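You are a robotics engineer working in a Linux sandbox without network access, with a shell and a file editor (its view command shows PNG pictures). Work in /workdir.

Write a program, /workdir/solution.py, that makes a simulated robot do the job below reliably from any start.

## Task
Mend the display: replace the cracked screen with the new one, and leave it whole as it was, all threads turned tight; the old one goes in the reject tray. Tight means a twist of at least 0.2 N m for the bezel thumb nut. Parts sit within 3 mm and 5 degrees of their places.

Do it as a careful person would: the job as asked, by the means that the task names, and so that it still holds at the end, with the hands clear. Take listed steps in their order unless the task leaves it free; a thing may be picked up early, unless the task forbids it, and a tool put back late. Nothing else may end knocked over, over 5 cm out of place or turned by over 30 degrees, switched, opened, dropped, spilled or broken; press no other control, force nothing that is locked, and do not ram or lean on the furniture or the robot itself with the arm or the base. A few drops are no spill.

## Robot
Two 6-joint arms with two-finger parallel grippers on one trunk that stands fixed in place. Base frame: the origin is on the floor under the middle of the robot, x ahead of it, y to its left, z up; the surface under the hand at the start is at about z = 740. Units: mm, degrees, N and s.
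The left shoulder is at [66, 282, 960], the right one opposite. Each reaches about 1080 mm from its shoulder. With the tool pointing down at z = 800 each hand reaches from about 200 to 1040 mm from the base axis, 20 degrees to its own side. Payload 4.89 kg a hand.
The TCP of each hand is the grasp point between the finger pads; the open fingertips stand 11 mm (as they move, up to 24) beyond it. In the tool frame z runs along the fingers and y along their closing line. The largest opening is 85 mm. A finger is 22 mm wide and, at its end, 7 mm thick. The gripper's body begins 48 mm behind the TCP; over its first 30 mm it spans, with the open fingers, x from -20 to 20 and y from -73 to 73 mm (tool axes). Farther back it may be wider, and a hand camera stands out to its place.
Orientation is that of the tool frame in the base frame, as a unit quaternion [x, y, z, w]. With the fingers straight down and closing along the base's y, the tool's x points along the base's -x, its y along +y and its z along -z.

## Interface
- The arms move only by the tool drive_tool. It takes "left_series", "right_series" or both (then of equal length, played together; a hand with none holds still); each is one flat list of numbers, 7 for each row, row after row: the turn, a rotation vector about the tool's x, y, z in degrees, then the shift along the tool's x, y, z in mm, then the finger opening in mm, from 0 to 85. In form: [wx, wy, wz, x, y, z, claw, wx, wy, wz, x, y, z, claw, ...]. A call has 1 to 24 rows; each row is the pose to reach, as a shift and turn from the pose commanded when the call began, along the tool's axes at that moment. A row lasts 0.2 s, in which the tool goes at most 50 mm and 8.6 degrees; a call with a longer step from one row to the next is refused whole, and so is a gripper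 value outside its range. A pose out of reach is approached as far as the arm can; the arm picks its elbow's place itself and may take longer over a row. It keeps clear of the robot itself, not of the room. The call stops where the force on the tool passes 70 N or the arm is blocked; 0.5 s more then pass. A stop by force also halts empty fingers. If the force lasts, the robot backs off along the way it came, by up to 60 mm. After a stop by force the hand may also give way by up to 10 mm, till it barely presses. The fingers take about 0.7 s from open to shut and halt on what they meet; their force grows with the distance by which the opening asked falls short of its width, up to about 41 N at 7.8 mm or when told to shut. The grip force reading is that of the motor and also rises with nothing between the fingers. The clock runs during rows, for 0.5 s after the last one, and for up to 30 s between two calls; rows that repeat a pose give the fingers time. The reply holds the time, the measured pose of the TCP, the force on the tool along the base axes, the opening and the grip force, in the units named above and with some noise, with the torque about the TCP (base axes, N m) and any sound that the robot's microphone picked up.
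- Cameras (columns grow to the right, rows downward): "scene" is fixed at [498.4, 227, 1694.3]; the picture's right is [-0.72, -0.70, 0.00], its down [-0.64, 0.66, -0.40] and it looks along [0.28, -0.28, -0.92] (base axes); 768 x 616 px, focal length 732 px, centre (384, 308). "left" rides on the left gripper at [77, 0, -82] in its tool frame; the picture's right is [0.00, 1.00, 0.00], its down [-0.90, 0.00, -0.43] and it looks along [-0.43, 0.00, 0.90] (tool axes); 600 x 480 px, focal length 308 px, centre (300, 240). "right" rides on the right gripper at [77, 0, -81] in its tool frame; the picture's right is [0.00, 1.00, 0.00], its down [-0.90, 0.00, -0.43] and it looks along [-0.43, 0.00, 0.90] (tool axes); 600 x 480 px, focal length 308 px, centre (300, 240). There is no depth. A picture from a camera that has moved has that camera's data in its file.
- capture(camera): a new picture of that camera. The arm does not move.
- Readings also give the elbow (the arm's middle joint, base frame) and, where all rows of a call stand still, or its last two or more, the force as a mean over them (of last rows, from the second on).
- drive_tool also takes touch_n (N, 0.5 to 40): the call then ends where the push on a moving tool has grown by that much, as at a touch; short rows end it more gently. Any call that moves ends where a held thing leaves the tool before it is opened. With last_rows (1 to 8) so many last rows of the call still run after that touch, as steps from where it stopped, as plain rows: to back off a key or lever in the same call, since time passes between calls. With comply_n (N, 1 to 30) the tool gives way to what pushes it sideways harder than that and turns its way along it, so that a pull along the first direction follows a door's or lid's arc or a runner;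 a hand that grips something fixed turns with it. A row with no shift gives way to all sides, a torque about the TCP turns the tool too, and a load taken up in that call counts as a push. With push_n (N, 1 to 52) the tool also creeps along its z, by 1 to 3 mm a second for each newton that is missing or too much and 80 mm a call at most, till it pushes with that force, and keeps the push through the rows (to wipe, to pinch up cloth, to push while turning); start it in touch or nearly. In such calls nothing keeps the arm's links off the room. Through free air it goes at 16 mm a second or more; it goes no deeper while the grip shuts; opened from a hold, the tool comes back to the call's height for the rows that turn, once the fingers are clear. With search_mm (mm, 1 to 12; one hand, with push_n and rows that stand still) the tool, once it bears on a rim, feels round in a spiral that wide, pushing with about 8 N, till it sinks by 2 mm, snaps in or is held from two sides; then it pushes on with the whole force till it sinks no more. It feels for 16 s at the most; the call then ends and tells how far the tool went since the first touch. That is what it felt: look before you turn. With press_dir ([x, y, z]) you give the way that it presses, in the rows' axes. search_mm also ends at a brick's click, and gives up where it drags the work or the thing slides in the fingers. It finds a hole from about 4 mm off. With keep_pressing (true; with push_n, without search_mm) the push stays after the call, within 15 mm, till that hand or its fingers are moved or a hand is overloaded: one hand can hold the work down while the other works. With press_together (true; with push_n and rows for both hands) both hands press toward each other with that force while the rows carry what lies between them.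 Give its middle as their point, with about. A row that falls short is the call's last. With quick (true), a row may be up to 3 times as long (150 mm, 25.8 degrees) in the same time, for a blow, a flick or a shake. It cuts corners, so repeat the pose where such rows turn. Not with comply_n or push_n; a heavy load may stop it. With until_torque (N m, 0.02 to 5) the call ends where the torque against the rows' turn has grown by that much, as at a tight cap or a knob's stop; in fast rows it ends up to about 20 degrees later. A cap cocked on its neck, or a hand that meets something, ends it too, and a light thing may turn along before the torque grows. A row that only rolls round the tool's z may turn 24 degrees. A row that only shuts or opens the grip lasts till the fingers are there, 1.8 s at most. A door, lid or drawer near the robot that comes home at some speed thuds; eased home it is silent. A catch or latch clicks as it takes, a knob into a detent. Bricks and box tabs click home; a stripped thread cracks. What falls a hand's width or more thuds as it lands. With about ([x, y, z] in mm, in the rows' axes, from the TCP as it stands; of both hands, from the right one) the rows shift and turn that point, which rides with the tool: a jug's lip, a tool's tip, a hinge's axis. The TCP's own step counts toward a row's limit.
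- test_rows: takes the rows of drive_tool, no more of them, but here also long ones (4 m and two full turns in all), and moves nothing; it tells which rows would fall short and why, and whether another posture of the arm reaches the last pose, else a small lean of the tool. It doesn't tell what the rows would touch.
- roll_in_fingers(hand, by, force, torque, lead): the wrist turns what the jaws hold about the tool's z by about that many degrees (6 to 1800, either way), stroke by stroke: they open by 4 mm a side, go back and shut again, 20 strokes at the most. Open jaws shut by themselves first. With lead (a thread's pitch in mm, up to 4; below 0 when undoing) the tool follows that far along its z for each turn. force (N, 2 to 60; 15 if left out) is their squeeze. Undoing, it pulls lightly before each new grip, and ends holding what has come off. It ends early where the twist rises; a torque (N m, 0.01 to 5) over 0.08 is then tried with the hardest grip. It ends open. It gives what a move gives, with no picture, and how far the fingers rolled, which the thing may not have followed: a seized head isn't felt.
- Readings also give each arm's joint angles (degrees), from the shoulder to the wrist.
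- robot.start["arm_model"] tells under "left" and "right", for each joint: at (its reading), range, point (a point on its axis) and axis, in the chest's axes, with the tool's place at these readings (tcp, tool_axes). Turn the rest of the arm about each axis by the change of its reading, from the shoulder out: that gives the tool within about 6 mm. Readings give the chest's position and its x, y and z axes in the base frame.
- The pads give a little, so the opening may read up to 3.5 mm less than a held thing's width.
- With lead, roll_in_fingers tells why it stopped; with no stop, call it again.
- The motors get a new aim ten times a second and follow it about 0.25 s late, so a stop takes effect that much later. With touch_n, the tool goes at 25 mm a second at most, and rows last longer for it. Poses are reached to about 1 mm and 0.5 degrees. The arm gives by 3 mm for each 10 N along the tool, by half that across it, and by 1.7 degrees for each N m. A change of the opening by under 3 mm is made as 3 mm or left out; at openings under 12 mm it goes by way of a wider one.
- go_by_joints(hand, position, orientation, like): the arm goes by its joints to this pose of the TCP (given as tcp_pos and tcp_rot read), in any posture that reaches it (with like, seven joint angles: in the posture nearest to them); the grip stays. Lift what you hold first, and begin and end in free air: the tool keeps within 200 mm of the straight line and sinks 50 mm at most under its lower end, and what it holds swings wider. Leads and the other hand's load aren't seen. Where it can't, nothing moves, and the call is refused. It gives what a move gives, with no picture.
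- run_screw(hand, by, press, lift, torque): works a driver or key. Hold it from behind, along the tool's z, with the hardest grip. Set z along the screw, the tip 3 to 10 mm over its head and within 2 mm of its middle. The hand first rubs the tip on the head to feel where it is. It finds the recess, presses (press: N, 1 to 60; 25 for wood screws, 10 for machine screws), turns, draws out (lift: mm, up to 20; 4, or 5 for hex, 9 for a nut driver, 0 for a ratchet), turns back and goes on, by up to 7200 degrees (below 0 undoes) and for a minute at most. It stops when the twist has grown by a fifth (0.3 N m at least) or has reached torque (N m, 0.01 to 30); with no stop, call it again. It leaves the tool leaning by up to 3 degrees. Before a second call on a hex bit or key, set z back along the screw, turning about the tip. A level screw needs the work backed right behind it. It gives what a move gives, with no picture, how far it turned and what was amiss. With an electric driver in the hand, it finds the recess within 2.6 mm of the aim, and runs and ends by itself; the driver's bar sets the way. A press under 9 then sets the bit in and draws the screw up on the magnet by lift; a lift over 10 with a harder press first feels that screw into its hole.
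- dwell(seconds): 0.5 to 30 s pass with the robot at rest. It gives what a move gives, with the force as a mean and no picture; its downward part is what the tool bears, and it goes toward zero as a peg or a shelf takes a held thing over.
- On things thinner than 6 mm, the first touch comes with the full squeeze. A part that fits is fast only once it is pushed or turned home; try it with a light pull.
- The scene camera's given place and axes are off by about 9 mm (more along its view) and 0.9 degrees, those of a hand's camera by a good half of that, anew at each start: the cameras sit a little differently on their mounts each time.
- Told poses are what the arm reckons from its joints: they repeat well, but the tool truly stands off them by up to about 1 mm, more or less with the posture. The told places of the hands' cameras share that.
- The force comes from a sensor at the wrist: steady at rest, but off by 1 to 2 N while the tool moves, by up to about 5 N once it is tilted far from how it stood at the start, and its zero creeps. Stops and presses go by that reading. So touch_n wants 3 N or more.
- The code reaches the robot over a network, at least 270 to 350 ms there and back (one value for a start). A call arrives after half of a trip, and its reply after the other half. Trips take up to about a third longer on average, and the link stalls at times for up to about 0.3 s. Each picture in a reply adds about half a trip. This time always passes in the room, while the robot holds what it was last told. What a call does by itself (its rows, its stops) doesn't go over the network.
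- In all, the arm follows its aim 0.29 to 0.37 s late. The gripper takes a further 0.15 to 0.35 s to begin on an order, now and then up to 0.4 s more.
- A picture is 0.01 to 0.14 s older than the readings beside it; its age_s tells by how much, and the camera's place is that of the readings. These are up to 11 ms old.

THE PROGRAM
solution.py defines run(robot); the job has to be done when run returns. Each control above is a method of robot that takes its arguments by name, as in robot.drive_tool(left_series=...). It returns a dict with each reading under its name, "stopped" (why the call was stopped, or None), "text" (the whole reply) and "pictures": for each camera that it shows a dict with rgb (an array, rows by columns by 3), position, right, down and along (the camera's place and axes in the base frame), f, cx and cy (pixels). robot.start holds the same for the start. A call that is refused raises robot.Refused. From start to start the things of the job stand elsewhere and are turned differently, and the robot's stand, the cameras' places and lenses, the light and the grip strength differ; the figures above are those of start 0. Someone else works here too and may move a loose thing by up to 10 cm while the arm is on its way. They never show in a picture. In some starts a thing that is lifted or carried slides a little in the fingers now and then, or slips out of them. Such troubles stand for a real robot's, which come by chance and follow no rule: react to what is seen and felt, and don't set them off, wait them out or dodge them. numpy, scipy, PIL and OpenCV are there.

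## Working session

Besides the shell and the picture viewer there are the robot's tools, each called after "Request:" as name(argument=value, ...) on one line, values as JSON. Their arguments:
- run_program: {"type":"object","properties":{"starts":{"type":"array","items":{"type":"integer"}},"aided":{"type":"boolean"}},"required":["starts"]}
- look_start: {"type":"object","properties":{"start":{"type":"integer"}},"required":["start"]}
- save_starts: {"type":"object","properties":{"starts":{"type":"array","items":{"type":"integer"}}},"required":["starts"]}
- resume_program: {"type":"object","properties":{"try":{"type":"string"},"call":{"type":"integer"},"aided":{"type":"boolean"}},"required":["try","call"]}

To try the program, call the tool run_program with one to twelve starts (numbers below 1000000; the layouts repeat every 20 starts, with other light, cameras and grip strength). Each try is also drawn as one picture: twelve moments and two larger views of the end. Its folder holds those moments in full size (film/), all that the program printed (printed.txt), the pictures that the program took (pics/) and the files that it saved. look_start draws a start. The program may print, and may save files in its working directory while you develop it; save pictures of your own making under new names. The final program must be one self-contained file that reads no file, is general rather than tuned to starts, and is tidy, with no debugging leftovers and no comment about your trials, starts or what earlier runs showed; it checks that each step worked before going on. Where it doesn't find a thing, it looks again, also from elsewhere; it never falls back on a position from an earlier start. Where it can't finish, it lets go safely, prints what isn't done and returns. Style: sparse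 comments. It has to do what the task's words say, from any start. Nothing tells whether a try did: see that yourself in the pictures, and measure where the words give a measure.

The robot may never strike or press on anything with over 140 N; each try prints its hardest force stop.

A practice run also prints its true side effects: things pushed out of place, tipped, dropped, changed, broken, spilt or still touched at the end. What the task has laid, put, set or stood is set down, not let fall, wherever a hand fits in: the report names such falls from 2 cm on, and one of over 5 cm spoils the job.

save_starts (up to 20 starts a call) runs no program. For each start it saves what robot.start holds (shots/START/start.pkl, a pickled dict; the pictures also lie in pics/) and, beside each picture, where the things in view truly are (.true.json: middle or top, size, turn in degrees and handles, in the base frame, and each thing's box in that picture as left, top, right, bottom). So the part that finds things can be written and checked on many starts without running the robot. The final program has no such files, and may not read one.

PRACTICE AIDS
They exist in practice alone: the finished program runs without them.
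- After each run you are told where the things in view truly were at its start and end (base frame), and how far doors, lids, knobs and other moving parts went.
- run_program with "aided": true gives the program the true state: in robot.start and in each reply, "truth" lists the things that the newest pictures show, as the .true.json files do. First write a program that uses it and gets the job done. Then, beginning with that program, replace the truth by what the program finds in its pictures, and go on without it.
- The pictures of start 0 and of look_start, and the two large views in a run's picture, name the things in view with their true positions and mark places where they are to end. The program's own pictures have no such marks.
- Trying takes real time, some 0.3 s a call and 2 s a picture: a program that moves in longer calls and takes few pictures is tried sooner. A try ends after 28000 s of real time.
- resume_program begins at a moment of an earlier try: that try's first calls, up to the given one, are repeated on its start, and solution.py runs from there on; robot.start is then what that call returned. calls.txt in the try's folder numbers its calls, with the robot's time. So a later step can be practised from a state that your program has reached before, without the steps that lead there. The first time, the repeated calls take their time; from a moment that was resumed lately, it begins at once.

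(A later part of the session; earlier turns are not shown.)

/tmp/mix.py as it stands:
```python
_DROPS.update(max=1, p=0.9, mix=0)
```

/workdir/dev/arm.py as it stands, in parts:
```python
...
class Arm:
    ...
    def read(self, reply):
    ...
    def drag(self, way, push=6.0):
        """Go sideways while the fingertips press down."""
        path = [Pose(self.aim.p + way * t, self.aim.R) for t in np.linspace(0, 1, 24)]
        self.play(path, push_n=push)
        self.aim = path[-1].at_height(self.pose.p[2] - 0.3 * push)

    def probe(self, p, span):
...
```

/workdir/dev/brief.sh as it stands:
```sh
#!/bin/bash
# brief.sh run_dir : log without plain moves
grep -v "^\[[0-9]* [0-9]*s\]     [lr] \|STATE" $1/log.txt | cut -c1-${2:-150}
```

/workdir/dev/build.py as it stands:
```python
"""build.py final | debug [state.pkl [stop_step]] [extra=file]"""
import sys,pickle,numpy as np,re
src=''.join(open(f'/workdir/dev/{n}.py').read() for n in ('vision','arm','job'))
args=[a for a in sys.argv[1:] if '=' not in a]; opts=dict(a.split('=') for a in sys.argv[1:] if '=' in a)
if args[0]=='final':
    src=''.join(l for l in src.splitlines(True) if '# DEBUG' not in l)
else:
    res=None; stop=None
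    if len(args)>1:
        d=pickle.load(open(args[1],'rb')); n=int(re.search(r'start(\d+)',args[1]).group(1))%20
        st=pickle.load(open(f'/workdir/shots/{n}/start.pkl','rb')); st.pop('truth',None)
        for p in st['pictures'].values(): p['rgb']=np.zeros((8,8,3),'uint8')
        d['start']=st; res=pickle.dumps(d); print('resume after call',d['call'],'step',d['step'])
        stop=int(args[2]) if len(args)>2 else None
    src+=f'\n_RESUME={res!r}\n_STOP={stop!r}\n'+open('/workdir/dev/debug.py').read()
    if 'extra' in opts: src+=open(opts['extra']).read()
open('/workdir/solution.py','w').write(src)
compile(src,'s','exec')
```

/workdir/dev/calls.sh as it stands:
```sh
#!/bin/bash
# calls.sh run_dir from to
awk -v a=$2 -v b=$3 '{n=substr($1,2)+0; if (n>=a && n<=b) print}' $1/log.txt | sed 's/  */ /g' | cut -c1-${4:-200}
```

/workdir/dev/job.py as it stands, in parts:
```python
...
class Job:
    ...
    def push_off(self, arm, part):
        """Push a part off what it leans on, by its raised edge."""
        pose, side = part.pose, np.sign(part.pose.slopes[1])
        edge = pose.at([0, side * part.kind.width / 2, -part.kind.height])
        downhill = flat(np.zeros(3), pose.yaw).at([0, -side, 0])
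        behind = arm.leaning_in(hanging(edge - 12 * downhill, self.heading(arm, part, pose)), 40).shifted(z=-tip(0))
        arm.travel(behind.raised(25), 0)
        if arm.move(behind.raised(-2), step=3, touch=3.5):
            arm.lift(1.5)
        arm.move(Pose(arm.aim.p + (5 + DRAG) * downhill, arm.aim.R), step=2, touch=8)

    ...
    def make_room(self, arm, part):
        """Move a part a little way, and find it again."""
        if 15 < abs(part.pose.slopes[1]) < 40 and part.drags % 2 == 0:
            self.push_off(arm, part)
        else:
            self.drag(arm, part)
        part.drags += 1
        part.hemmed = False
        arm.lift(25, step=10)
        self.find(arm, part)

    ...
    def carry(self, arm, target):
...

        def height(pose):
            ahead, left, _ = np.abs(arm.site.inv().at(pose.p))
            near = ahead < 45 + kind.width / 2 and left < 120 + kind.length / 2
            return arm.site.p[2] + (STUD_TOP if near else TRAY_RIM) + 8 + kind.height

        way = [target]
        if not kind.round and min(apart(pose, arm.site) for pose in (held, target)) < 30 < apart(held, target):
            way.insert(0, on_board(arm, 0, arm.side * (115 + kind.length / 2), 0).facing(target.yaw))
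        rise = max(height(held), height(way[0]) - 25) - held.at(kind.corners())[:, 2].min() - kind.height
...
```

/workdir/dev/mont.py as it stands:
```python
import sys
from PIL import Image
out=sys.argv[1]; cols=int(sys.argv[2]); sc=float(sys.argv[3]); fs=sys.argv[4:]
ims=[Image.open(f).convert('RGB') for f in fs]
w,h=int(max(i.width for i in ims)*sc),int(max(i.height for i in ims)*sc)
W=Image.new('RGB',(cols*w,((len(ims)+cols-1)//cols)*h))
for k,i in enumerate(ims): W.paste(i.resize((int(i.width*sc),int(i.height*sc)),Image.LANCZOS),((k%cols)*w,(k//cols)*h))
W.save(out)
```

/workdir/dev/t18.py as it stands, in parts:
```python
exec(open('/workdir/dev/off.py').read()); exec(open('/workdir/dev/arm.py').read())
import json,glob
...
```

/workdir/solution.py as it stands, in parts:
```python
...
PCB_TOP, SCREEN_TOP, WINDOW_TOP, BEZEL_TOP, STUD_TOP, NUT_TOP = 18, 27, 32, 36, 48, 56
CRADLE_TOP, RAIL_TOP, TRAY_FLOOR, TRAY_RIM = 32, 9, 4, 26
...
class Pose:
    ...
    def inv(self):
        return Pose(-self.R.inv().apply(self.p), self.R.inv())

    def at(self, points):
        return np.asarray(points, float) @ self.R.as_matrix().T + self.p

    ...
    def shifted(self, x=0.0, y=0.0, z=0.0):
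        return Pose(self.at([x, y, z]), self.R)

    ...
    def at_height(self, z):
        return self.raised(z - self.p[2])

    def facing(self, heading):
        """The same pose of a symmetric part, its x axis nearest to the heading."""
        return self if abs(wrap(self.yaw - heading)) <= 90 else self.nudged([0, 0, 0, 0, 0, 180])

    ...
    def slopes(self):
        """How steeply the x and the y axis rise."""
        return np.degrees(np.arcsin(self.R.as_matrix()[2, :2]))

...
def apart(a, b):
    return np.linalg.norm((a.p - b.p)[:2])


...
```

```bash
cd /workdir; dev/calls.sh runs/029_start214 202 223 190 | grep -v "level"; dev/calls.sh runs/029_start214 266 272 190 | grep -v level; dev/calls.sh runs/029_start141 281 288 190; python dev/mont.py /tmp/m.png 3 0.8 runs/029_start214/fit_0202* runs/029_start214/fit_0273* runs/029_start214/fit_0294* runs/029_start141/fit_0281* runs/029_start141/fit_0288* runs/029_start110/fit_0334* runs/029_start110/fit_0332*
```

```text
[202 463s] spot window #1 [908.3 90.6 764.1] yaw 90.56 tilt 25.37 sup 0.98 TRUE [908.0, 90.0, 761.0] yaw -89.0 tilt 26 z [750.0, 773.0] 
[202 463s] DRAG window [908.3 90.6 764.1] yaw 90.56 tilt 25.37 sup 0.98
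[203 466s] l 4 claw 20 tcp [905.7 91.9 836.2] err [0.48 0.06 0.32] h 90.6 tilt 7.7 F [ 0.6 -0.48 -0.14] M [ 0.02 0.08 -0.01] open 20.5 
[204 469s] l 18 {'touch_n': 3.5} claw 20 tcp [906. 91.8 801.6] err [ 0.78 -0.04 0. ] h 90.6 tilt 7.7 F [ 0.3 -0.1 0.1] M [-0.02 0.06 -0.01] open 20.5 stopped in row 14 (left hand): the force
[205 475s] l 24 {'push_n': 6.0} claw 20 tcp [932.4 104.1 782.8] err [0. 0. 0.] h 90.6 tilt 7.7 F [ 0.2 -1.5 3. ] M [0.02 0.06 0.02] open 20.5 it fell short
[206 477s] l 5 claw 20 tcp [932.6 104.8 805.7] err [ 3.13 -1.04 -0.3 ] h 90.6 tilt 7.7 F [ 0.29 -0.3 -0.28] M [ 0.02 0.04 -0.01] open 20.5 
[207 479s] l 3 claw 20 tcp [932.8 104.6 836.1] err [ 2.7 -1.03 0.22] h 90.7 tilt 7.7 F [ 0.01 -0.43 -0.44] M [ 0.04 -0.01 -0.03] open 20.5 
[208 480s] l 4 claw 85 tcp [906.6 91.7 836.4] err [ 2.05 -0.4 0.52] h 90.6 tilt 0.1 F [-0.23 -0.24 -0.26] M [ 0.01 0.03 -0.04] open 85.1 
[209 480s] spot window #1 [908.8 91.2 764.1] yaw 90.58 tilt 25.53 sup 0.96 TRUE [908.0, 91.0, 761.0] yaw -89.0 tilt 26 z [750.0, 773.0] 
[209 480s] DRAG window [908.8 91.2 764.1] yaw 90.58 tilt 25.53 sup 0.96
[210 483s] l 3 claw 0 tcp [877.4 90.3 836.1] err [ 1.75 -0.53 0.22] h 90.5 tilt 0.1 F [ 0.38 -0.44 -0.77] M [0.03 0.06 0. ] open 0.0 
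[211 486s] l 16 {'touch_n': 3.5} claw 0 tcp [877.5 89.9 805. ] err [ 1.73 -0.9 -0.02] h 90.5 tilt 0.1 F [ 0.2 -0.2 0.5] M [-0.01 0.02 -0.01] open 0.0 stopped in row 14 (left hand): the force
[212 488s] l 3 claw 0 tcp [877.3 90.1 806. ] err [ 1.53 -0.7 -0.52] h 90.6 tilt 0.1 F [ 0.45 -0.34 -0.01] M [ 0. 0.08 -0.02] open 0.0 
[213 492s] l 17 {'touch_n': 8} claw 0 tcp [910. 90.3 806.8] err [ 1.24 -0.83 0.28] h 90.6 tilt 0.1 F [-0.1 -0.3 0. ] M [ 0. 0. -0.01] open 0.0 
[214 494s] l 5 claw 0 tcp [910. 90.3 831.1] err [ 1.24 -0.83 -0.42] h 90.6 tilt 0.1 F [ 0.15 -0.11 -0.18] M [-0.01 -0.01 -0.03] open 0.0 
[215 496s] l 3 claw 0 tcp [905.8 92.2 836.1] err [ 1.01 -0.4 0.22] h 90.6 tilt 0.1 F [ 0.54 -0.25 -0.39] M [-0.03 0.05 -0.03] open 0.0 
[216 498s] l 3 claw 85 tcp [905.7 92.1 835.9] err [ 0.9 -0.63 0.02] h 90.6 tilt 0.1 F [ 0.69 -0.12 -0.46] M [ 0.01 0.07 -0.02] open 85.1 
[217 498s] spot window #1 [908.4 90.9 764.1] yaw 90.58 tilt 25.53 sup 0.97 TRUE [908.0, 91.0, 761.0] yaw -89.0 tilt 26 z [750.0, 773.0] 
[217 498s] DRAG window [908.4 90.9 764.1] yaw 90.58 tilt 25.53 sup 0.97
[218 501s] l 4 claw 20 tcp [906.5 92.1 836. ] err [1.21 0. 0.12] h 90.6 tilt 7.9 F [ 0.42 -0.42 -0.21] M [-0.04 -0.02 -0.01] open 19.6 
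[219 505s] l 18 {'touch_n': 3.5} claw 20 tcp [906.5 92.3 801.6] err [1.21 0.2 0. ] h 90.6 tilt 7.9 F [ 0.3 -0.9 0.7] M [0.06 0.07 0. ] open 19.6 stopped in row 14 (left hand): the force on t
[220 511s] l 24 {'push_n': 6.0} claw 20 tcp [933.1 76.4 782.5] err [0. 0. 0.] h 90.6 tilt 8.0 F [-0.2 0.1 2.7] M [0.03 0.01 0. ] open 19.6 it fell short
[221 513s] l 5 claw 20 tcp [933. 76.4 806.1] err [ 3.46 -1.7 0.4 ] h 90.7 tilt 8.0 F [ 0.18 -0.43 -0.45] M [-0.02 0.03 -0.02] open 19.6 
[222 514s] l 3 claw 20 tcp [932.6 76.6 836.5] err [ 2.37 -1.16 0.62] h 90.6 tilt 8.0 F [ 0.07 -0.23 -0.02] M [ 0.05 0.03 -0.02] open 19.6 
[223 516s] l 4 claw 85 tcp [907. 91.6 836. ] err [ 2.35 -0.75 0.12] h 90.6 tilt 0.3 F [-0.04 -0.19 -0.18] M [0.02 0.08 0. ] open 85.1 
[266 611s] spot window #1 [908.6 98.3 763.9] yaw 90.63 tilt 25.48 sup 0.96 TRUE [908.0, 98.0, 761.0] yaw -89.0 tilt 26 z [750.0, 773.0] 
[266 611s] DRAG window [908.6 98.3 763.9] yaw 90.63 tilt 25.48 sup 0.96
[267 614s] l 4 claw 20 tcp [907. 98.8 836.2] err [ 1.46 -0.68 0.32] h 90.9 tilt 7.9 F [ 0.4 -0.93 -0.52] M [ 0.09 0.03 -0.01] open 20.0 
[268 617s] l 18 {'touch_n': 3.5} claw 20 tcp [907.5 98.9 800.1] err [ 1.96 -0.58 0. ] h 90.9 tilt 7.8 F [ 0.8 -0.3 -0.5] M [ 0. 0.1 -0.02] open 20.0 stopped in row 14 (left hand): the force 
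[269 623s] l 24 {'push_n': 6.0} claw 20 tcp [933.7 84.2 781.7] err [0. 0. 0.] h 90.9 tilt 7.7 F [-1.2 0.8 4.8] M [0.13 0.13 0.01] open 20.0 it fell short
[270 625s] l 5 claw 20 tcp [933.7 84. 803.5] err [ 3.91 -1.48 -1.4 ] h 90.9 tilt 7.9 F [ 0.35 -0.69 -0.36] M [ 0.03 0.08 -0.03] open 20.0 
[271 627s] l 3 claw 20 tcp [933.7 84.2 835.2] err [ 3.13 -0.99 -0.68] h 90.9 tilt 7.8 F [ 0.14 -0.81 -0.35] M [ 0.15 -0.01 0. ] open 20.0 
[272 628s] l 4 claw 85 tcp [909.3 98. 835.2] err [ 2.15 -0.87 -0.68] h 90.5 tilt 0.4 F [-0.02 -0.51 -0.34] M [0.11 0.06 0.01] open 85.1 
[281 628s] spot screen #89 [776.7 -218.6 770.0] yaw 289.91 tilt 32.51 sup 0.76 TRUE [778.0, -220.0, 771.0] yaw -70.0 tilt 28 z [750.0, 791.0] 
[281 628s] level screen NOT LEVEL
[281 628s] DRAG new screen [776.7 -218.6 770.0] yaw 289.91 tilt 32.51 sup 0.76
[282 644s] r 5 claw 0 tcp [ 808.9 -206.7 835.4] err [-0.2 -0.17 -0.08] h 290.0 tilt 0.3 F [0.87 0.69 0.12] M [-0.11 0.06 0.02] open 0.0 
[283 647s] r 14 {'touch_n': 3.5} claw 0 tcp [ 809.4 -206.5 795.1] err [ 0.3 0.03 -0.22] h 290.0 tilt 0.3 F [0.9 0.6 0. ] M [-0.06 0.1 0.01] open 0.0 
[284 652s] r 17 {'touch_n': 8} claw 0 tcp [ 779. -216.9 795.8] err [0.93 0.87 0.48] h 289.8 tilt 0.2 F [3.1 2.7 0. ] M [-0.08 0.02 0.04] open 0.0 
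[285 654s] r 5 claw 0 tcp [ 778.3 -217.4 820.5] err [0.23 0.37 0.18] h 289.8 tilt 0.0 F [ 0.35 0.62 -0.11] M [-0.08 0.03 0. ] open 0.0 
[286 655s] r 3 claw 0 tcp [ 778.1 -217.3 835.5] err [-0.02 0.39 0.02] h 289.8 tilt 0.0 F [0.52 0.52 0.01] M [-0.1 0.09 0.01] open 0.0 
[287 657s] r 3 claw 85 tcp [ 776.6 -218.4 835.4] err [-0.1 0.17 -0.08] h 289.9 tilt 0.0 F [0.43 0.83 0. ] M [-0.14 0.05 -0.01] open 85.2 
[288 657s] spot screen #51 [730.7 -228.0 765.1] yaw 301.25 tilt 6.37 sup 1.00 TRUE [731.0, -229.0, 762.0] yaw -59.0 tilt 7 z [750.0, 774.0] 
[288 657s] level screen NOT LEVELTraceback (most recent call last):
  File "/workdir/dev/mont.py", line 4, in <module>
    ims=[Image.open(f).convert('RGB') for f in fs]
         ~~~~~~~~~~^^^
    fp = builtins.open(filename, "rb")
FileNotFoundError: [Errno 2] No such file or directory: 'runs/029_start110/fit_0334*'
```

View /tmp/m.png

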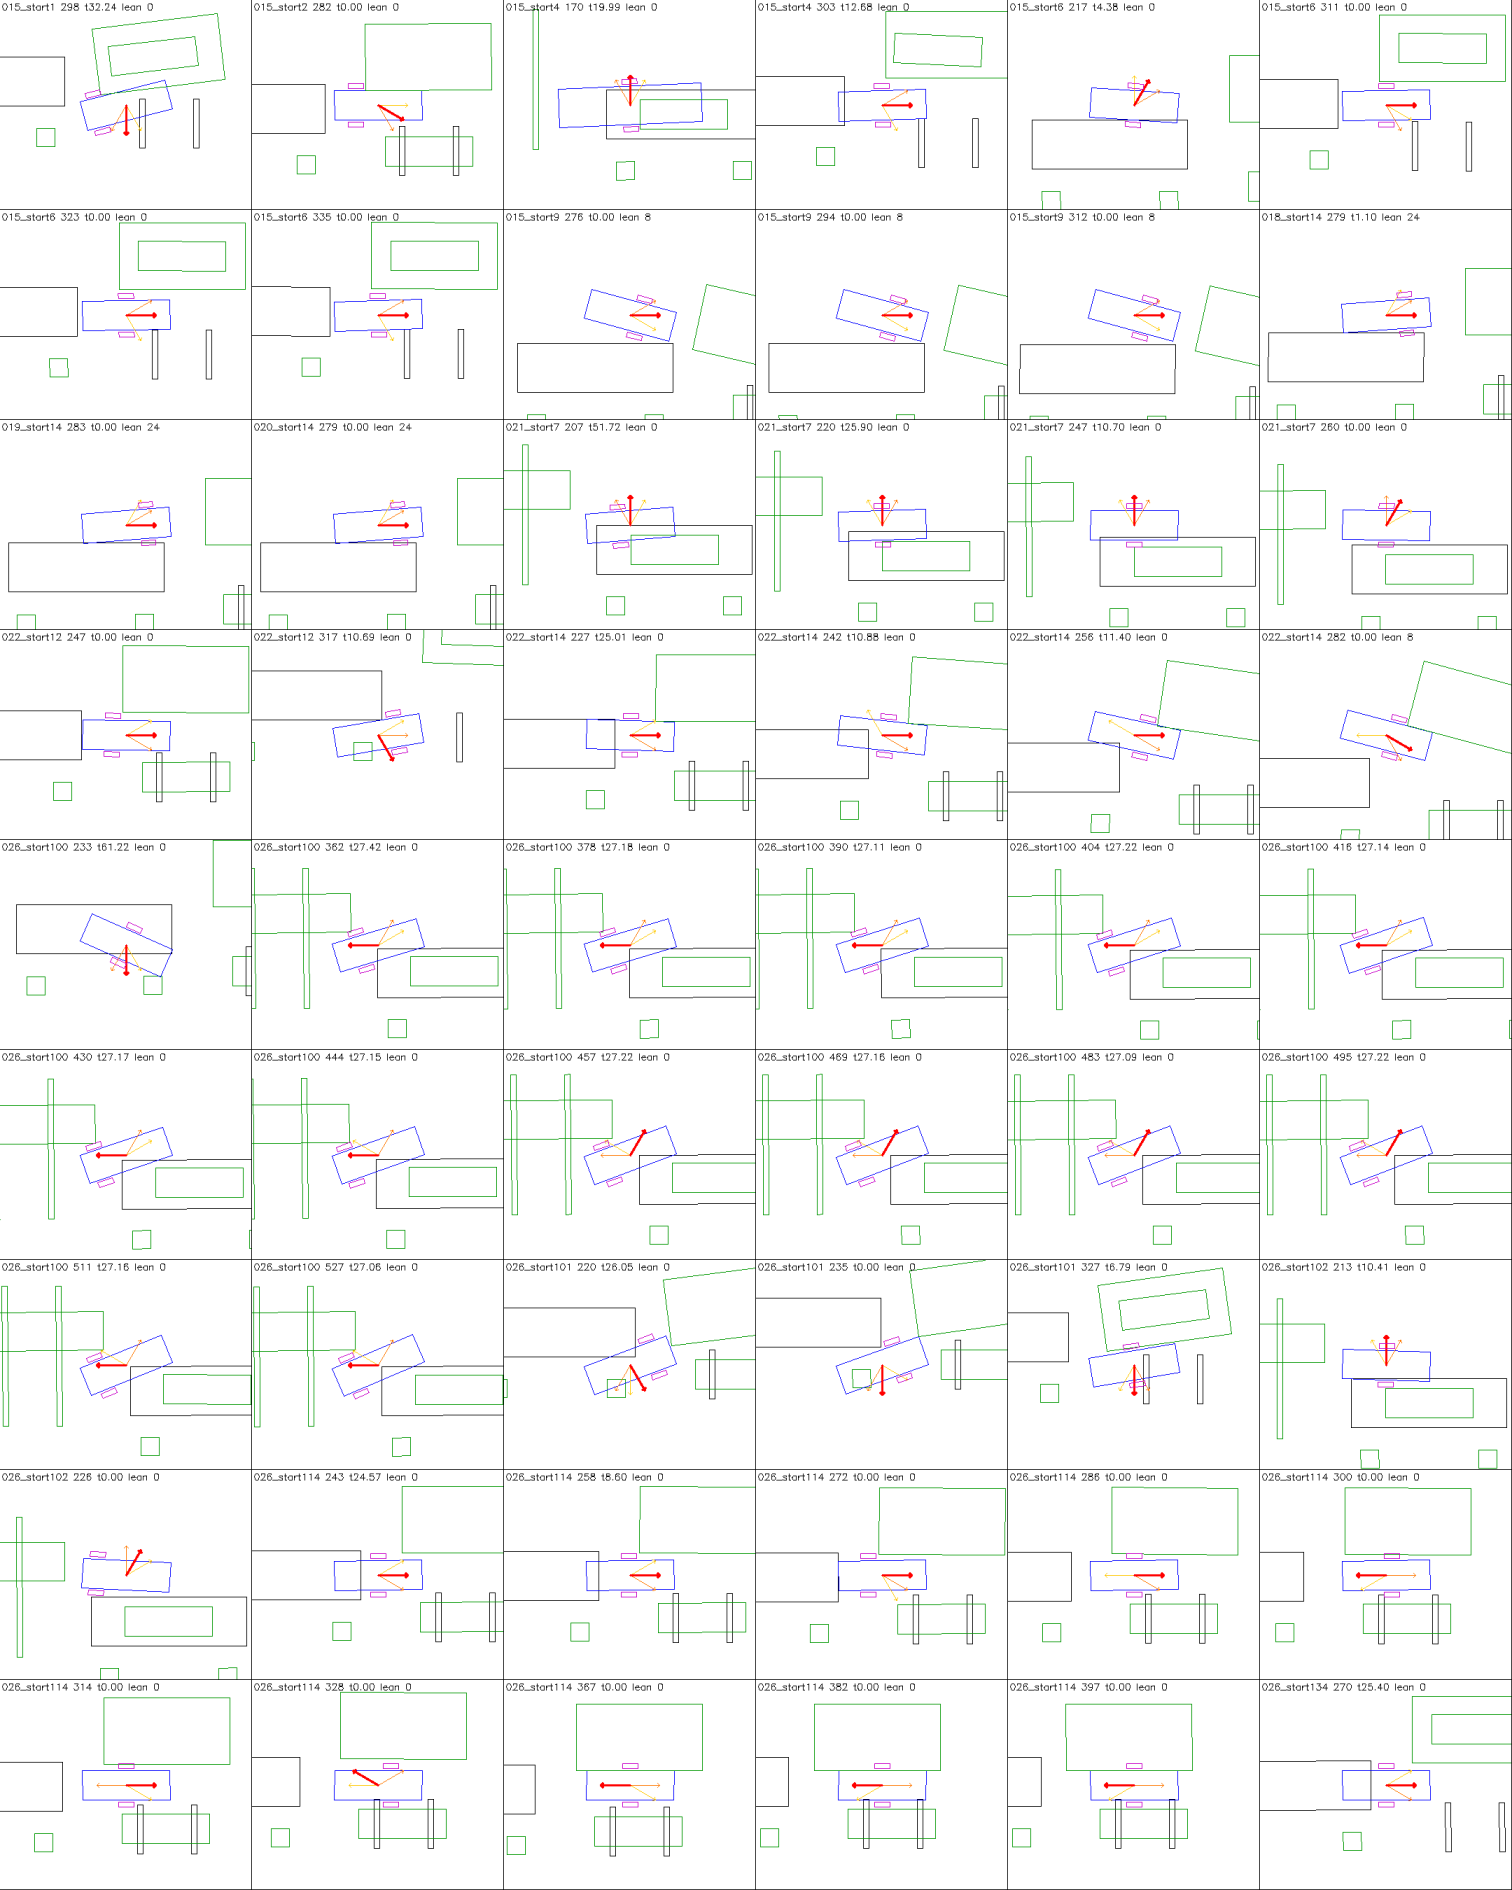

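```bash
cd /workdir; python - <<'EOF'
def sub(f, a, b, n=1):
    s = open(f).read(); assert s.count(a) == n, (f, a, s.count(a)); open(f, 'w').write(s.replace(a, b))
J, A = 'dev/job.py', 'dev/arm.py'
sub(J, '''        """Push a part off what it leans on, by its raised edge."""
        pose, side = part.pose, np.sign(part.pose.slopes[1])
        edge = pose.at([0, side * part.kind.width / 2, -part.kind.height])
''', '''        """Push a part off the housing by its raised edge, in the middle and near the outer end by turns."""
        pose = part.pose.facing(arm.outward)
        side = np.sign(pose.slopes[1])
        edge = pose.at([45 * (part.drags % 4 > 1), side * part.kind.width / 2, -part.kind.height])
''')
sub(J, '''        if 15 < abs(part.pose.slopes[1]) < 40 and part.drags % 2 == 0:
''', '''        at_housing = abs(arm.site.inv().at(part.pose.p)[1]) < 115
        if at_housing and 15 < abs(part.pose.slopes[1]) < 40 and part.drags % 2 == 0:
''')
sub(J, '''        def height(pose):
            ahead, left, _ = np.abs(arm.site.inv().at(pose.p))
            near = ahead < 45 + kind.width / 2 and left < 120 + kind.length / 2
            return arm.site.p[2] + (STUD_TOP if near else TRAY_RIM) + 8 + kind.height

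        way = [target]
        if not kind.round and min(apart(pose, arm.site) for pose in (held, target)) < 30 < apart(held, target):
''', '''        def near(pose):
            ahead, left, _ = np.abs(arm.site.inv().at(pose.p))
            return left < 120 + kind.length / 2 and (ahead < 58 or not kind.round)

        def height(pose):
            return arm.site.p[2] + (STUD_TOP if near(pose) else TRAY_RIM) + 8 + kind.height

        way = [target]
        if not kind.round and near(held) != near(target):
''')
sub(A, '''        self.aim = path[-1].at_height(self.pose.p[2] - 0.3 * push)
''', '''        self.aim = path[-1].shifted(z=path[-1].inv().at(self.pose.p)[2] + 0.3 * push)
''')
EOF
python dev/build.py final; awk 'length>120' solution.py; dev/brief.sh runs/029_start194 175 | sed -n '/STEP right refit/,/STEP left refit window/p' | grep -v "level\|grip "; dev/brief.sh runs/029_start149 175 | sed -n '/STEP left park window/,/STEP left refit window/p' | grep -v "level\|grip "
```

```text
[276 575s] STEP right refit new screen empty housing
[278 578s]   spot empty housing #1 [863.4 25.5 767.4] yaw 90.10 tilt 0.00 sup 0.77  TRUE [864.0, 25.0, 774.0] yaw -90.0 tilt 0 z [750.0, 798.0] 
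[280 582s]   spot screen #1 [802.9 -234.0 767.1] yaw 89.99 tilt 0.49 sup 1.00  TRUE [803.0, -235.0, 763.0] yaw -90.0 tilt 0 z [759.0, 768.0] 
[288 598s]   LOST [ 802.6 -259.9  808.7] 5.3 stopped in row 3 (right hand): the held thing left the tool; the commanded pose is now the measured one
[288 598s] RETRY the new screen slipped out of the fingers
[292 604s]   spot screen #1 [802.6 -235.6 767.2] yaw 270.25 tilt 0.11 sup 1.00  TRUE [803.0, -236.0, 763.0] yaw -90.0 tilt 0 z [759.0, 768.0] 
[303 624s]   spot screen held [802.7 -235.4 793.7] yaw 270.28 tilt 0.00 sup 0.94  TRUE [803.0, -236.0, 790.0] yaw -90.0 tilt 0 z [785.0, 794.0]
[305 626s]   spot screen held [803.1 -233.9 792.0] yaw 270.31 tilt 0.00 sup 0.94  TRUE [803.0, -235.0, 788.0] yaw -90.0 tilt 0 z [784.0, 793.0]
[307 631s]   lowered: above by -0.1
[312 639s]   spot empty housing #1 [863.6 25.4 767.4] yaw 90.08 tilt 0.00 sup 0.84  TRUE [864.0, 25.0, 774.0] yaw -90.0 tilt 0 z [750.0, 798.0] 
[314 643s]   spot screen #1 [802.7 -234.6 767.1] yaw 270.26 tilt 0.25 sup 1.00  TRUE [803.0, -235.0, 763.0] yaw -90.0 tilt 0 z [759.0, 768.0] 
[323 659s]   spot screen held [802.8 -234.1 791.9] yaw 270.15 tilt 0.00 sup 0.97  TRUE [803.0, -235.0, 788.0] yaw -90.0 tilt 0 z [783.0, 792.0]
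[325 665s]   spot screen held [862.0 -151.8 814.3] yaw 270.15 tilt 0.00 sup 0.98  TRUE [862.0, -153.0, 810.0] yaw -90.0 tilt 0 z [806.0, 815.0]
[326 671s] DROP new screen [  0. -66.  65.]
[327 672s]   LOST [862.9 -67.1 830.2] 45.9 None
[327 672s] RETRY the new screen slipped out of the fingers
[331 678s]   spot screen #10 [924.7 -9.5 761.7] yaw 266.24 tilt 9.79 sup 1.00  TRUE [924.0, -10.0, 758.0] yaw -94.0 tilt 10 z [750.0, 766.0] 
[331 678s] DRAG new screen [924.7 -9.5 761.7] yaw 266.24 tilt 9.79 sup 1.00
[338 702s]   spot screen #2 [925.8 -37.3 759.1] yaw 266.77 tilt 0.93 sup 1.00  TRUE [926.0, -38.0, 754.0] yaw -93.0 tilt 0 z [750.0, 759.0] 
[338 702s] RETRY the new screen was out of reach
[340 704s]   spot screen #1 [926.0 -36.9 758.3] yaw 266.90 tilt 0.44 sup 1.00  TRUE [926.0, -38.0, 754.0] yaw -93.0 tilt 0 z [750.0, 759.0] 
[343 712s] RETRY the fingers met something beside the new screen
[346 715s]   spot screen #1 [925.9 -37.0 758.3] yaw 266.94 tilt 0.57 sup 1.00  TRUE [926.0, -38.0, 754.0] yaw -93.0 tilt 0 z [750.0, 759.0] 
[346 715s] DRAG new screen [925.8 -37.0 758.4] yaw 266.99 tilt 0.00 sup 1.00
[353 734s]   spot screen #2 [927.2 -64.6 758.7] yaw 266.66 tilt 0.59 sup 1.00  TRUE [927.0, -65.0, 754.0] yaw -93.0 tilt 0 z [750.0, 759.0] 
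[364 755s]   spot screen held [928.3 -63.1 813.5] yaw 266.92 tilt 0.00 sup 1.00  TRUE [928.0, -65.0, 809.0] yaw -93.0 tilt 0 z [805.0, 814.0]
[367 766s]   spot screen held [803.4 -234.3 791.9] yaw 269.80 tilt 0.44 sup 1.00  TRUE [804.0, -236.0, 788.0] yaw -90.0 tilt 0 z [783.0, 793.0]
[369 770s]   lowered: above by 0.31
[374 779s]   spot empty housing #1 [863.5 25.3 767.4] yaw 90.10 tilt 0.00 sup 0.89  TRUE [864.0, 25.0, 774.0] yaw -90.0 tilt 0 z [750.0, 798.0] 
[376 782s]   spot screen #1 [803.5 -235.6 767.3] yaw 269.83 tilt 0.27 sup 1.00  TRUE [804.0, -236.0, 763.0] yaw -90.0 tilt 0 z [759.0, 768.0] 
[385 799s]   spot screen held [803.9 -234.5 792.0] yaw 270.16 tilt 0.00 sup 0.98  TRUE [804.0, -236.0, 788.0] yaw -90.0 tilt 0 z [784.0, 793.0]
[387 804s]   spot screen held [862.8 -151.7 813.9] yaw 270.16 tilt 0.00 sup 0.98  TRUE [863.0, -153.0, 810.0] yaw -90.0 tilt 0 z [806.0, 815.0]
[389 813s]   spot screen held [863.5 25.8 813.3] yaw 270.12 tilt 0.00 sup 0.99  TRUE [864.0, 24.0, 810.0] yaw -90.0 tilt 0 z [805.0, 814.0]
[391 818s]   lowered: above by 12.7
[393 820s]   spot screen held [863.3 25.5 793.1] yaw 270.13 tilt 0.00 sup 0.99  TRUE [864.0, 24.0, 789.0] yaw -90.0 tilt 0 z [785.0, 794.0]
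[396 825s]   lowered: above by 12.91
[398 827s]   spot screen held [864.6 25.8 793.0] yaw 270.07 tilt 0.00 sup 0.98  TRUE [865.0, 25.0, 789.0] yaw -90.0 tilt 0 z [785.0, 794.0]
[401 834s]   lowered: above by -0.39
[406 840s]   lies_at screen True  TRUE [864.0, 25.0, 772.0] yaw -90.0 tilt 0 z [768.0, 777.0]
[406 840s] STEP left refit window housing
[170 381s] STEP left park window -48
[173 384s]   spot rails #1 [862.9 326.6 758.9] yaw 359.90 tilt 0.00 sup 0.54  
[175 388s]   spot window #1 [813.4 74.4 782.1] yaw 90.52 tilt 0.22 sup 1.00  TRUE [813.0, 74.0, 779.0] yaw -89.0 tilt 0 z [777.0, 782.0] 
[183 403s] RETRY something came along with the window
[188 410s]   spot window #1 [813.8 74.7 781.9] yaw 90.32 tilt 0.07 sup 1.00  TRUE [813.0, 74.0, 779.0] yaw -89.0 tilt 0 z [777.0, 782.0] 
[197 425s]   spot window held [814.0 74.3 810.8] yaw 90.30 tilt 0.00 sup 0.94  TRUE [814.0, 74.0, 808.0] yaw -90.0 tilt 0 z [806.0, 811.0]
[199 434s]   spot window held [813.1 252.7 811.1] yaw 89.80 tilt 0.00 sup 0.90  TRUE [813.0, 252.0, 809.0] yaw -90.0 tilt 0 z [806.0, 811.0]
[201 438s]   spot window held [814.6 326.5 789.4] yaw 89.74 tilt 0.00 sup 0.93  TRUE [814.0, 326.0, 787.0] yaw -90.0 tilt 0 z [784.0, 789.0]
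[203 443s]   lowered: above by 0.2
[205 447s] STEP right reject
[209 456s]   spot tray #2 [865.5 -161.8 775.3] yaw 77.52 tilt 0.00 sup 1.00  TRUE [866.0, -162.0, 763.0] yaw -103.0 tilt 0 z [750.0, 776.0] 
[211 460s]   spot screen #1 [812.4 75.0 775.8] yaw 90.63 tilt 0.14 sup 0.99  TRUE [813.0, 74.0, 772.0] yaw -89.0 tilt 0 z [768.0, 777.0] 
[220 475s]   spot screen held [812.7 74.8 814.2] yaw 270.76 tilt 0.00 sup 0.97  TRUE [813.0, 74.0, 810.0] yaw -89.0 tilt 0 z [806.0, 815.0]
[221 480s] DROP cracked screen [  0. -94.  65.]
[222 482s]   LOST [813.4 -19.8 830.2] 46.1 None
[222 482s] RETRY the cracked screen slipped out of the fingers
[226 488s]   spot tray #1 [867.6 -163.1 775.3] yaw 76.22 tilt 0.00 sup 1.00  TRUE [868.0, -163.0, 763.0] yaw -104.0 tilt 0 z [750.0, 776.0] 
[228 491s]   spot screen #20 [839.2 -44.0 769.2] yaw 228.25 tilt 39.07 sup 0.99  TRUE [837.0, -43.0, 767.0] yaw -132.0 tilt 40 z [750.0, 784.0] 
[228 491s] DRAG cracked screen [839.2 -44.0 769.2] yaw 228.25 tilt 39.07 sup 0.99
[235 511s]   spot screen #1 [839.1 -44.0 769.5] yaw 228.22 tilt 39.37 sup 0.99  TRUE [837.0, -43.0, 767.0] yaw -132.0 tilt 40 z [750.0, 784.0] 
[235 511s] DRAG cracked screen [839.1 -44.0 769.5] yaw 228.22 tilt 39.37 sup 0.99
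[242 529s]   spot screen #2 [864.8 -37.0 766.1] yaw 212.21 tilt 24.67 sup 0.99  TRUE [864.0, -36.0, 763.0] yaw -148.0 tilt 25 z [750.0, 776.0] 
[242 529s] DRAG cracked screen [864.8 -37.0 766.1] yaw 212.21 tilt 24.67 sup 0.99
[250 547s]   spot screen #2 [865.9 -37.9 762.6] yaw 211.72 tilt 13.30 sup 0.99  TRUE [865.0, -38.0, 759.0] yaw -148.0 tilt 14 z [750.0, 769.0] 
[259 564s]   spot screen held [866.0 -37.8 819.3] yaw 211.77 tilt 13.45 sup 0.98  TRUE [865.0, -38.0, 815.0] yaw -148.0 tilt 14 z [806.0, 825.0]
[262 573s]   spot screen held [868.1 -163.5 792.1] yaw 256.41 tilt 0.00 sup 0.99  TRUE [869.0, -164.0, 788.0] yaw -104.0 tilt 0 z [783.0, 793.0]
[263 573s]   spot tray #4 None  TRUE [874.0, -169.0, 763.0] yaw -107.0 tilt 0 z [750.0, 776.0] near [867.6 -163.1 775.3] yaw 76.22 tilt 0.00 sup 1.00
[266 577s]   spot tray #2 [873.4 -169.5 775.3] yaw 73.03 tilt 0.00 sup 0.90  TRUE [874.0, -169.0, 763.0] yaw -107.0 tilt 0 z [750.0, 776.0] 
[268 580s]   spot tray #1 [873.3 -169.3 775.3] yaw 73.02 tilt 0.00 sup 1.00  TRUE [874.0, -169.0, 763.0] yaw -107.0 tilt 0 z [750.0, 776.0] 
[269 580s]   spot screen held [869.3 -183.3 870.8] yaw 253.16 tilt 8.24 sup 0.98  TRUE [869.0, -185.0, 867.0] yaw -107.0 tilt 8 z [854.0, 880.0]
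[272 587s]   spot screen held [873.9 -169.5 792.4] yaw 253.16 tilt 0.00 sup 0.98  TRUE [874.0, -170.0, 789.0] yaw -107.0 tilt 0 z [784.0, 793.0]
[274 592s]   lowered: above by -0.09
[279 599s]   spot tray #1 [873.3 -169.3 775.3] yaw 73.00 tilt 0.00 sup 1.00  TRUE [874.0, -169.0, 763.0] yaw -107.0 tilt 0 z [750.0, 776.0] 
[281 601s]   spot screen #1 [874.4 -169.3 761.4] yaw 253.11 tilt 0.15 sup 0.99  TRUE [874.0, -170.0, 758.0] yaw -107.0 tilt 0 z [754.0, 763.0] 
[281 601s] STEP right refit new screen empty housing
[283 604s]   spot empty housing #1 [812.6 74.8 767.3] yaw 90.52 tilt 0.00 sup 0.78  TRUE [813.0, 75.0, 774.0] yaw -90.0 tilt 0 z [750.0, 798.0] 
[285 608s]   spot screen #1 [752.5 -184.4 766.7] yaw 90.12 tilt 0.57 sup 1.00  TRUE [753.0, -185.0, 763.0] yaw -90.0 tilt 0 z [759.0, 768.0] 
[294 624s]   spot screen held [752.1 -184.5 791.7] yaw 270.15 tilt 0.00 sup 1.00  TRUE [753.0, -185.0, 788.0] yaw -90.0 tilt 0 z [784.0, 793.0]
[296 630s]   spot screen held [813.0 -102.0 814.3] yaw 270.16 tilt 0.00 sup 1.00  TRUE [814.0, -103.0, 811.0] yaw -90.0 tilt 0 z [806.0, 815.0]
[297 637s] DROP new screen [  0. -42.  65.]
[298 639s]   LOST [813.2  33.2 830.3] 46.1 None
[298 639s] RETRY the new screen slipped out of the fingers
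[302 644s]   spot screen #5 [812.7 43.9 791.9] yaw 270.29 tilt 15.45 sup 0.96  TRUE [813.0, 42.0, 789.0] yaw -90.0 tilt 15 z [768.0, 810.0] 
[311 659s]   spot screen held [813.2 44.1 831.1] yaw 270.55 tilt 15.52 sup 0.99  TRUE [814.0, 42.0, 828.0] yaw -90.0 tilt 15 z [807.0, 849.0]
[315 673s]   spot screen held [752.4 -183.8 792.8] yaw 269.93 tilt 0.00 sup 1.00  TRUE [753.0, -185.0, 789.0] yaw -90.0 tilt 1 z [784.0, 793.0]
[317 678s]   lowered: above by 0.14
[322 686s]   spot empty housing #1 [812.5 75.0 767.3] yaw 90.51 tilt 0.00 sup 0.87  TRUE [813.0, 75.0, 774.0] yaw -90.0 tilt 0 z [750.0, 798.0] 
[324 689s]   spot screen #1 [752.9 -184.7 766.7] yaw 269.89 tilt 0.07 sup 1.00  TRUE [753.0, -185.0, 763.0] yaw -90.0 tilt 0 z [759.0, 768.0] 
[333 705s]   spot screen held [753.1 -184.7 792.2] yaw 269.88 tilt 0.00 sup 1.00  TRUE [753.0, -186.0, 789.0] yaw -90.0 tilt 0 z [784.0, 793.0]
[335 711s]   spot screen held [813.1 -101.9 814.2] yaw 269.89 tilt 0.00 sup 1.00  TRUE [814.0, -103.0, 811.0] yaw -90.0 tilt 0 z [806.0, 815.0]
[337 720s]   spot screen held [812.0 75.3 814.6] yaw 270.41 tilt 0.00 sup 1.00  TRUE [812.0, 75.0, 811.0] yaw -90.0 tilt 0 z [806.0, 815.0]
[339 727s]   lowered: above by -0.2
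[344 733s]   lies_at screen True  TRUE [813.0, 75.0, 772.0] yaw -90.0 tilt 0 z [768.0, 777.0]
[344 733s] STEP left refit window housing
```

```bash
cd /workdir; cp dev/job.py dev/job_v7c.py; cp dev/arm.py dev/arm_v7c.py; cp dev/vision.py dev/vision_v7c.py; echo "_DROPS.update(max=1, p=0.9, mix=0.5)" > /tmp/mix.py; cat dev/x_drop.py /tmp/mix.py > /tmp/x.py; python dev/build.py debug extra=/tmp/x.py
```

```text
(no output)
```

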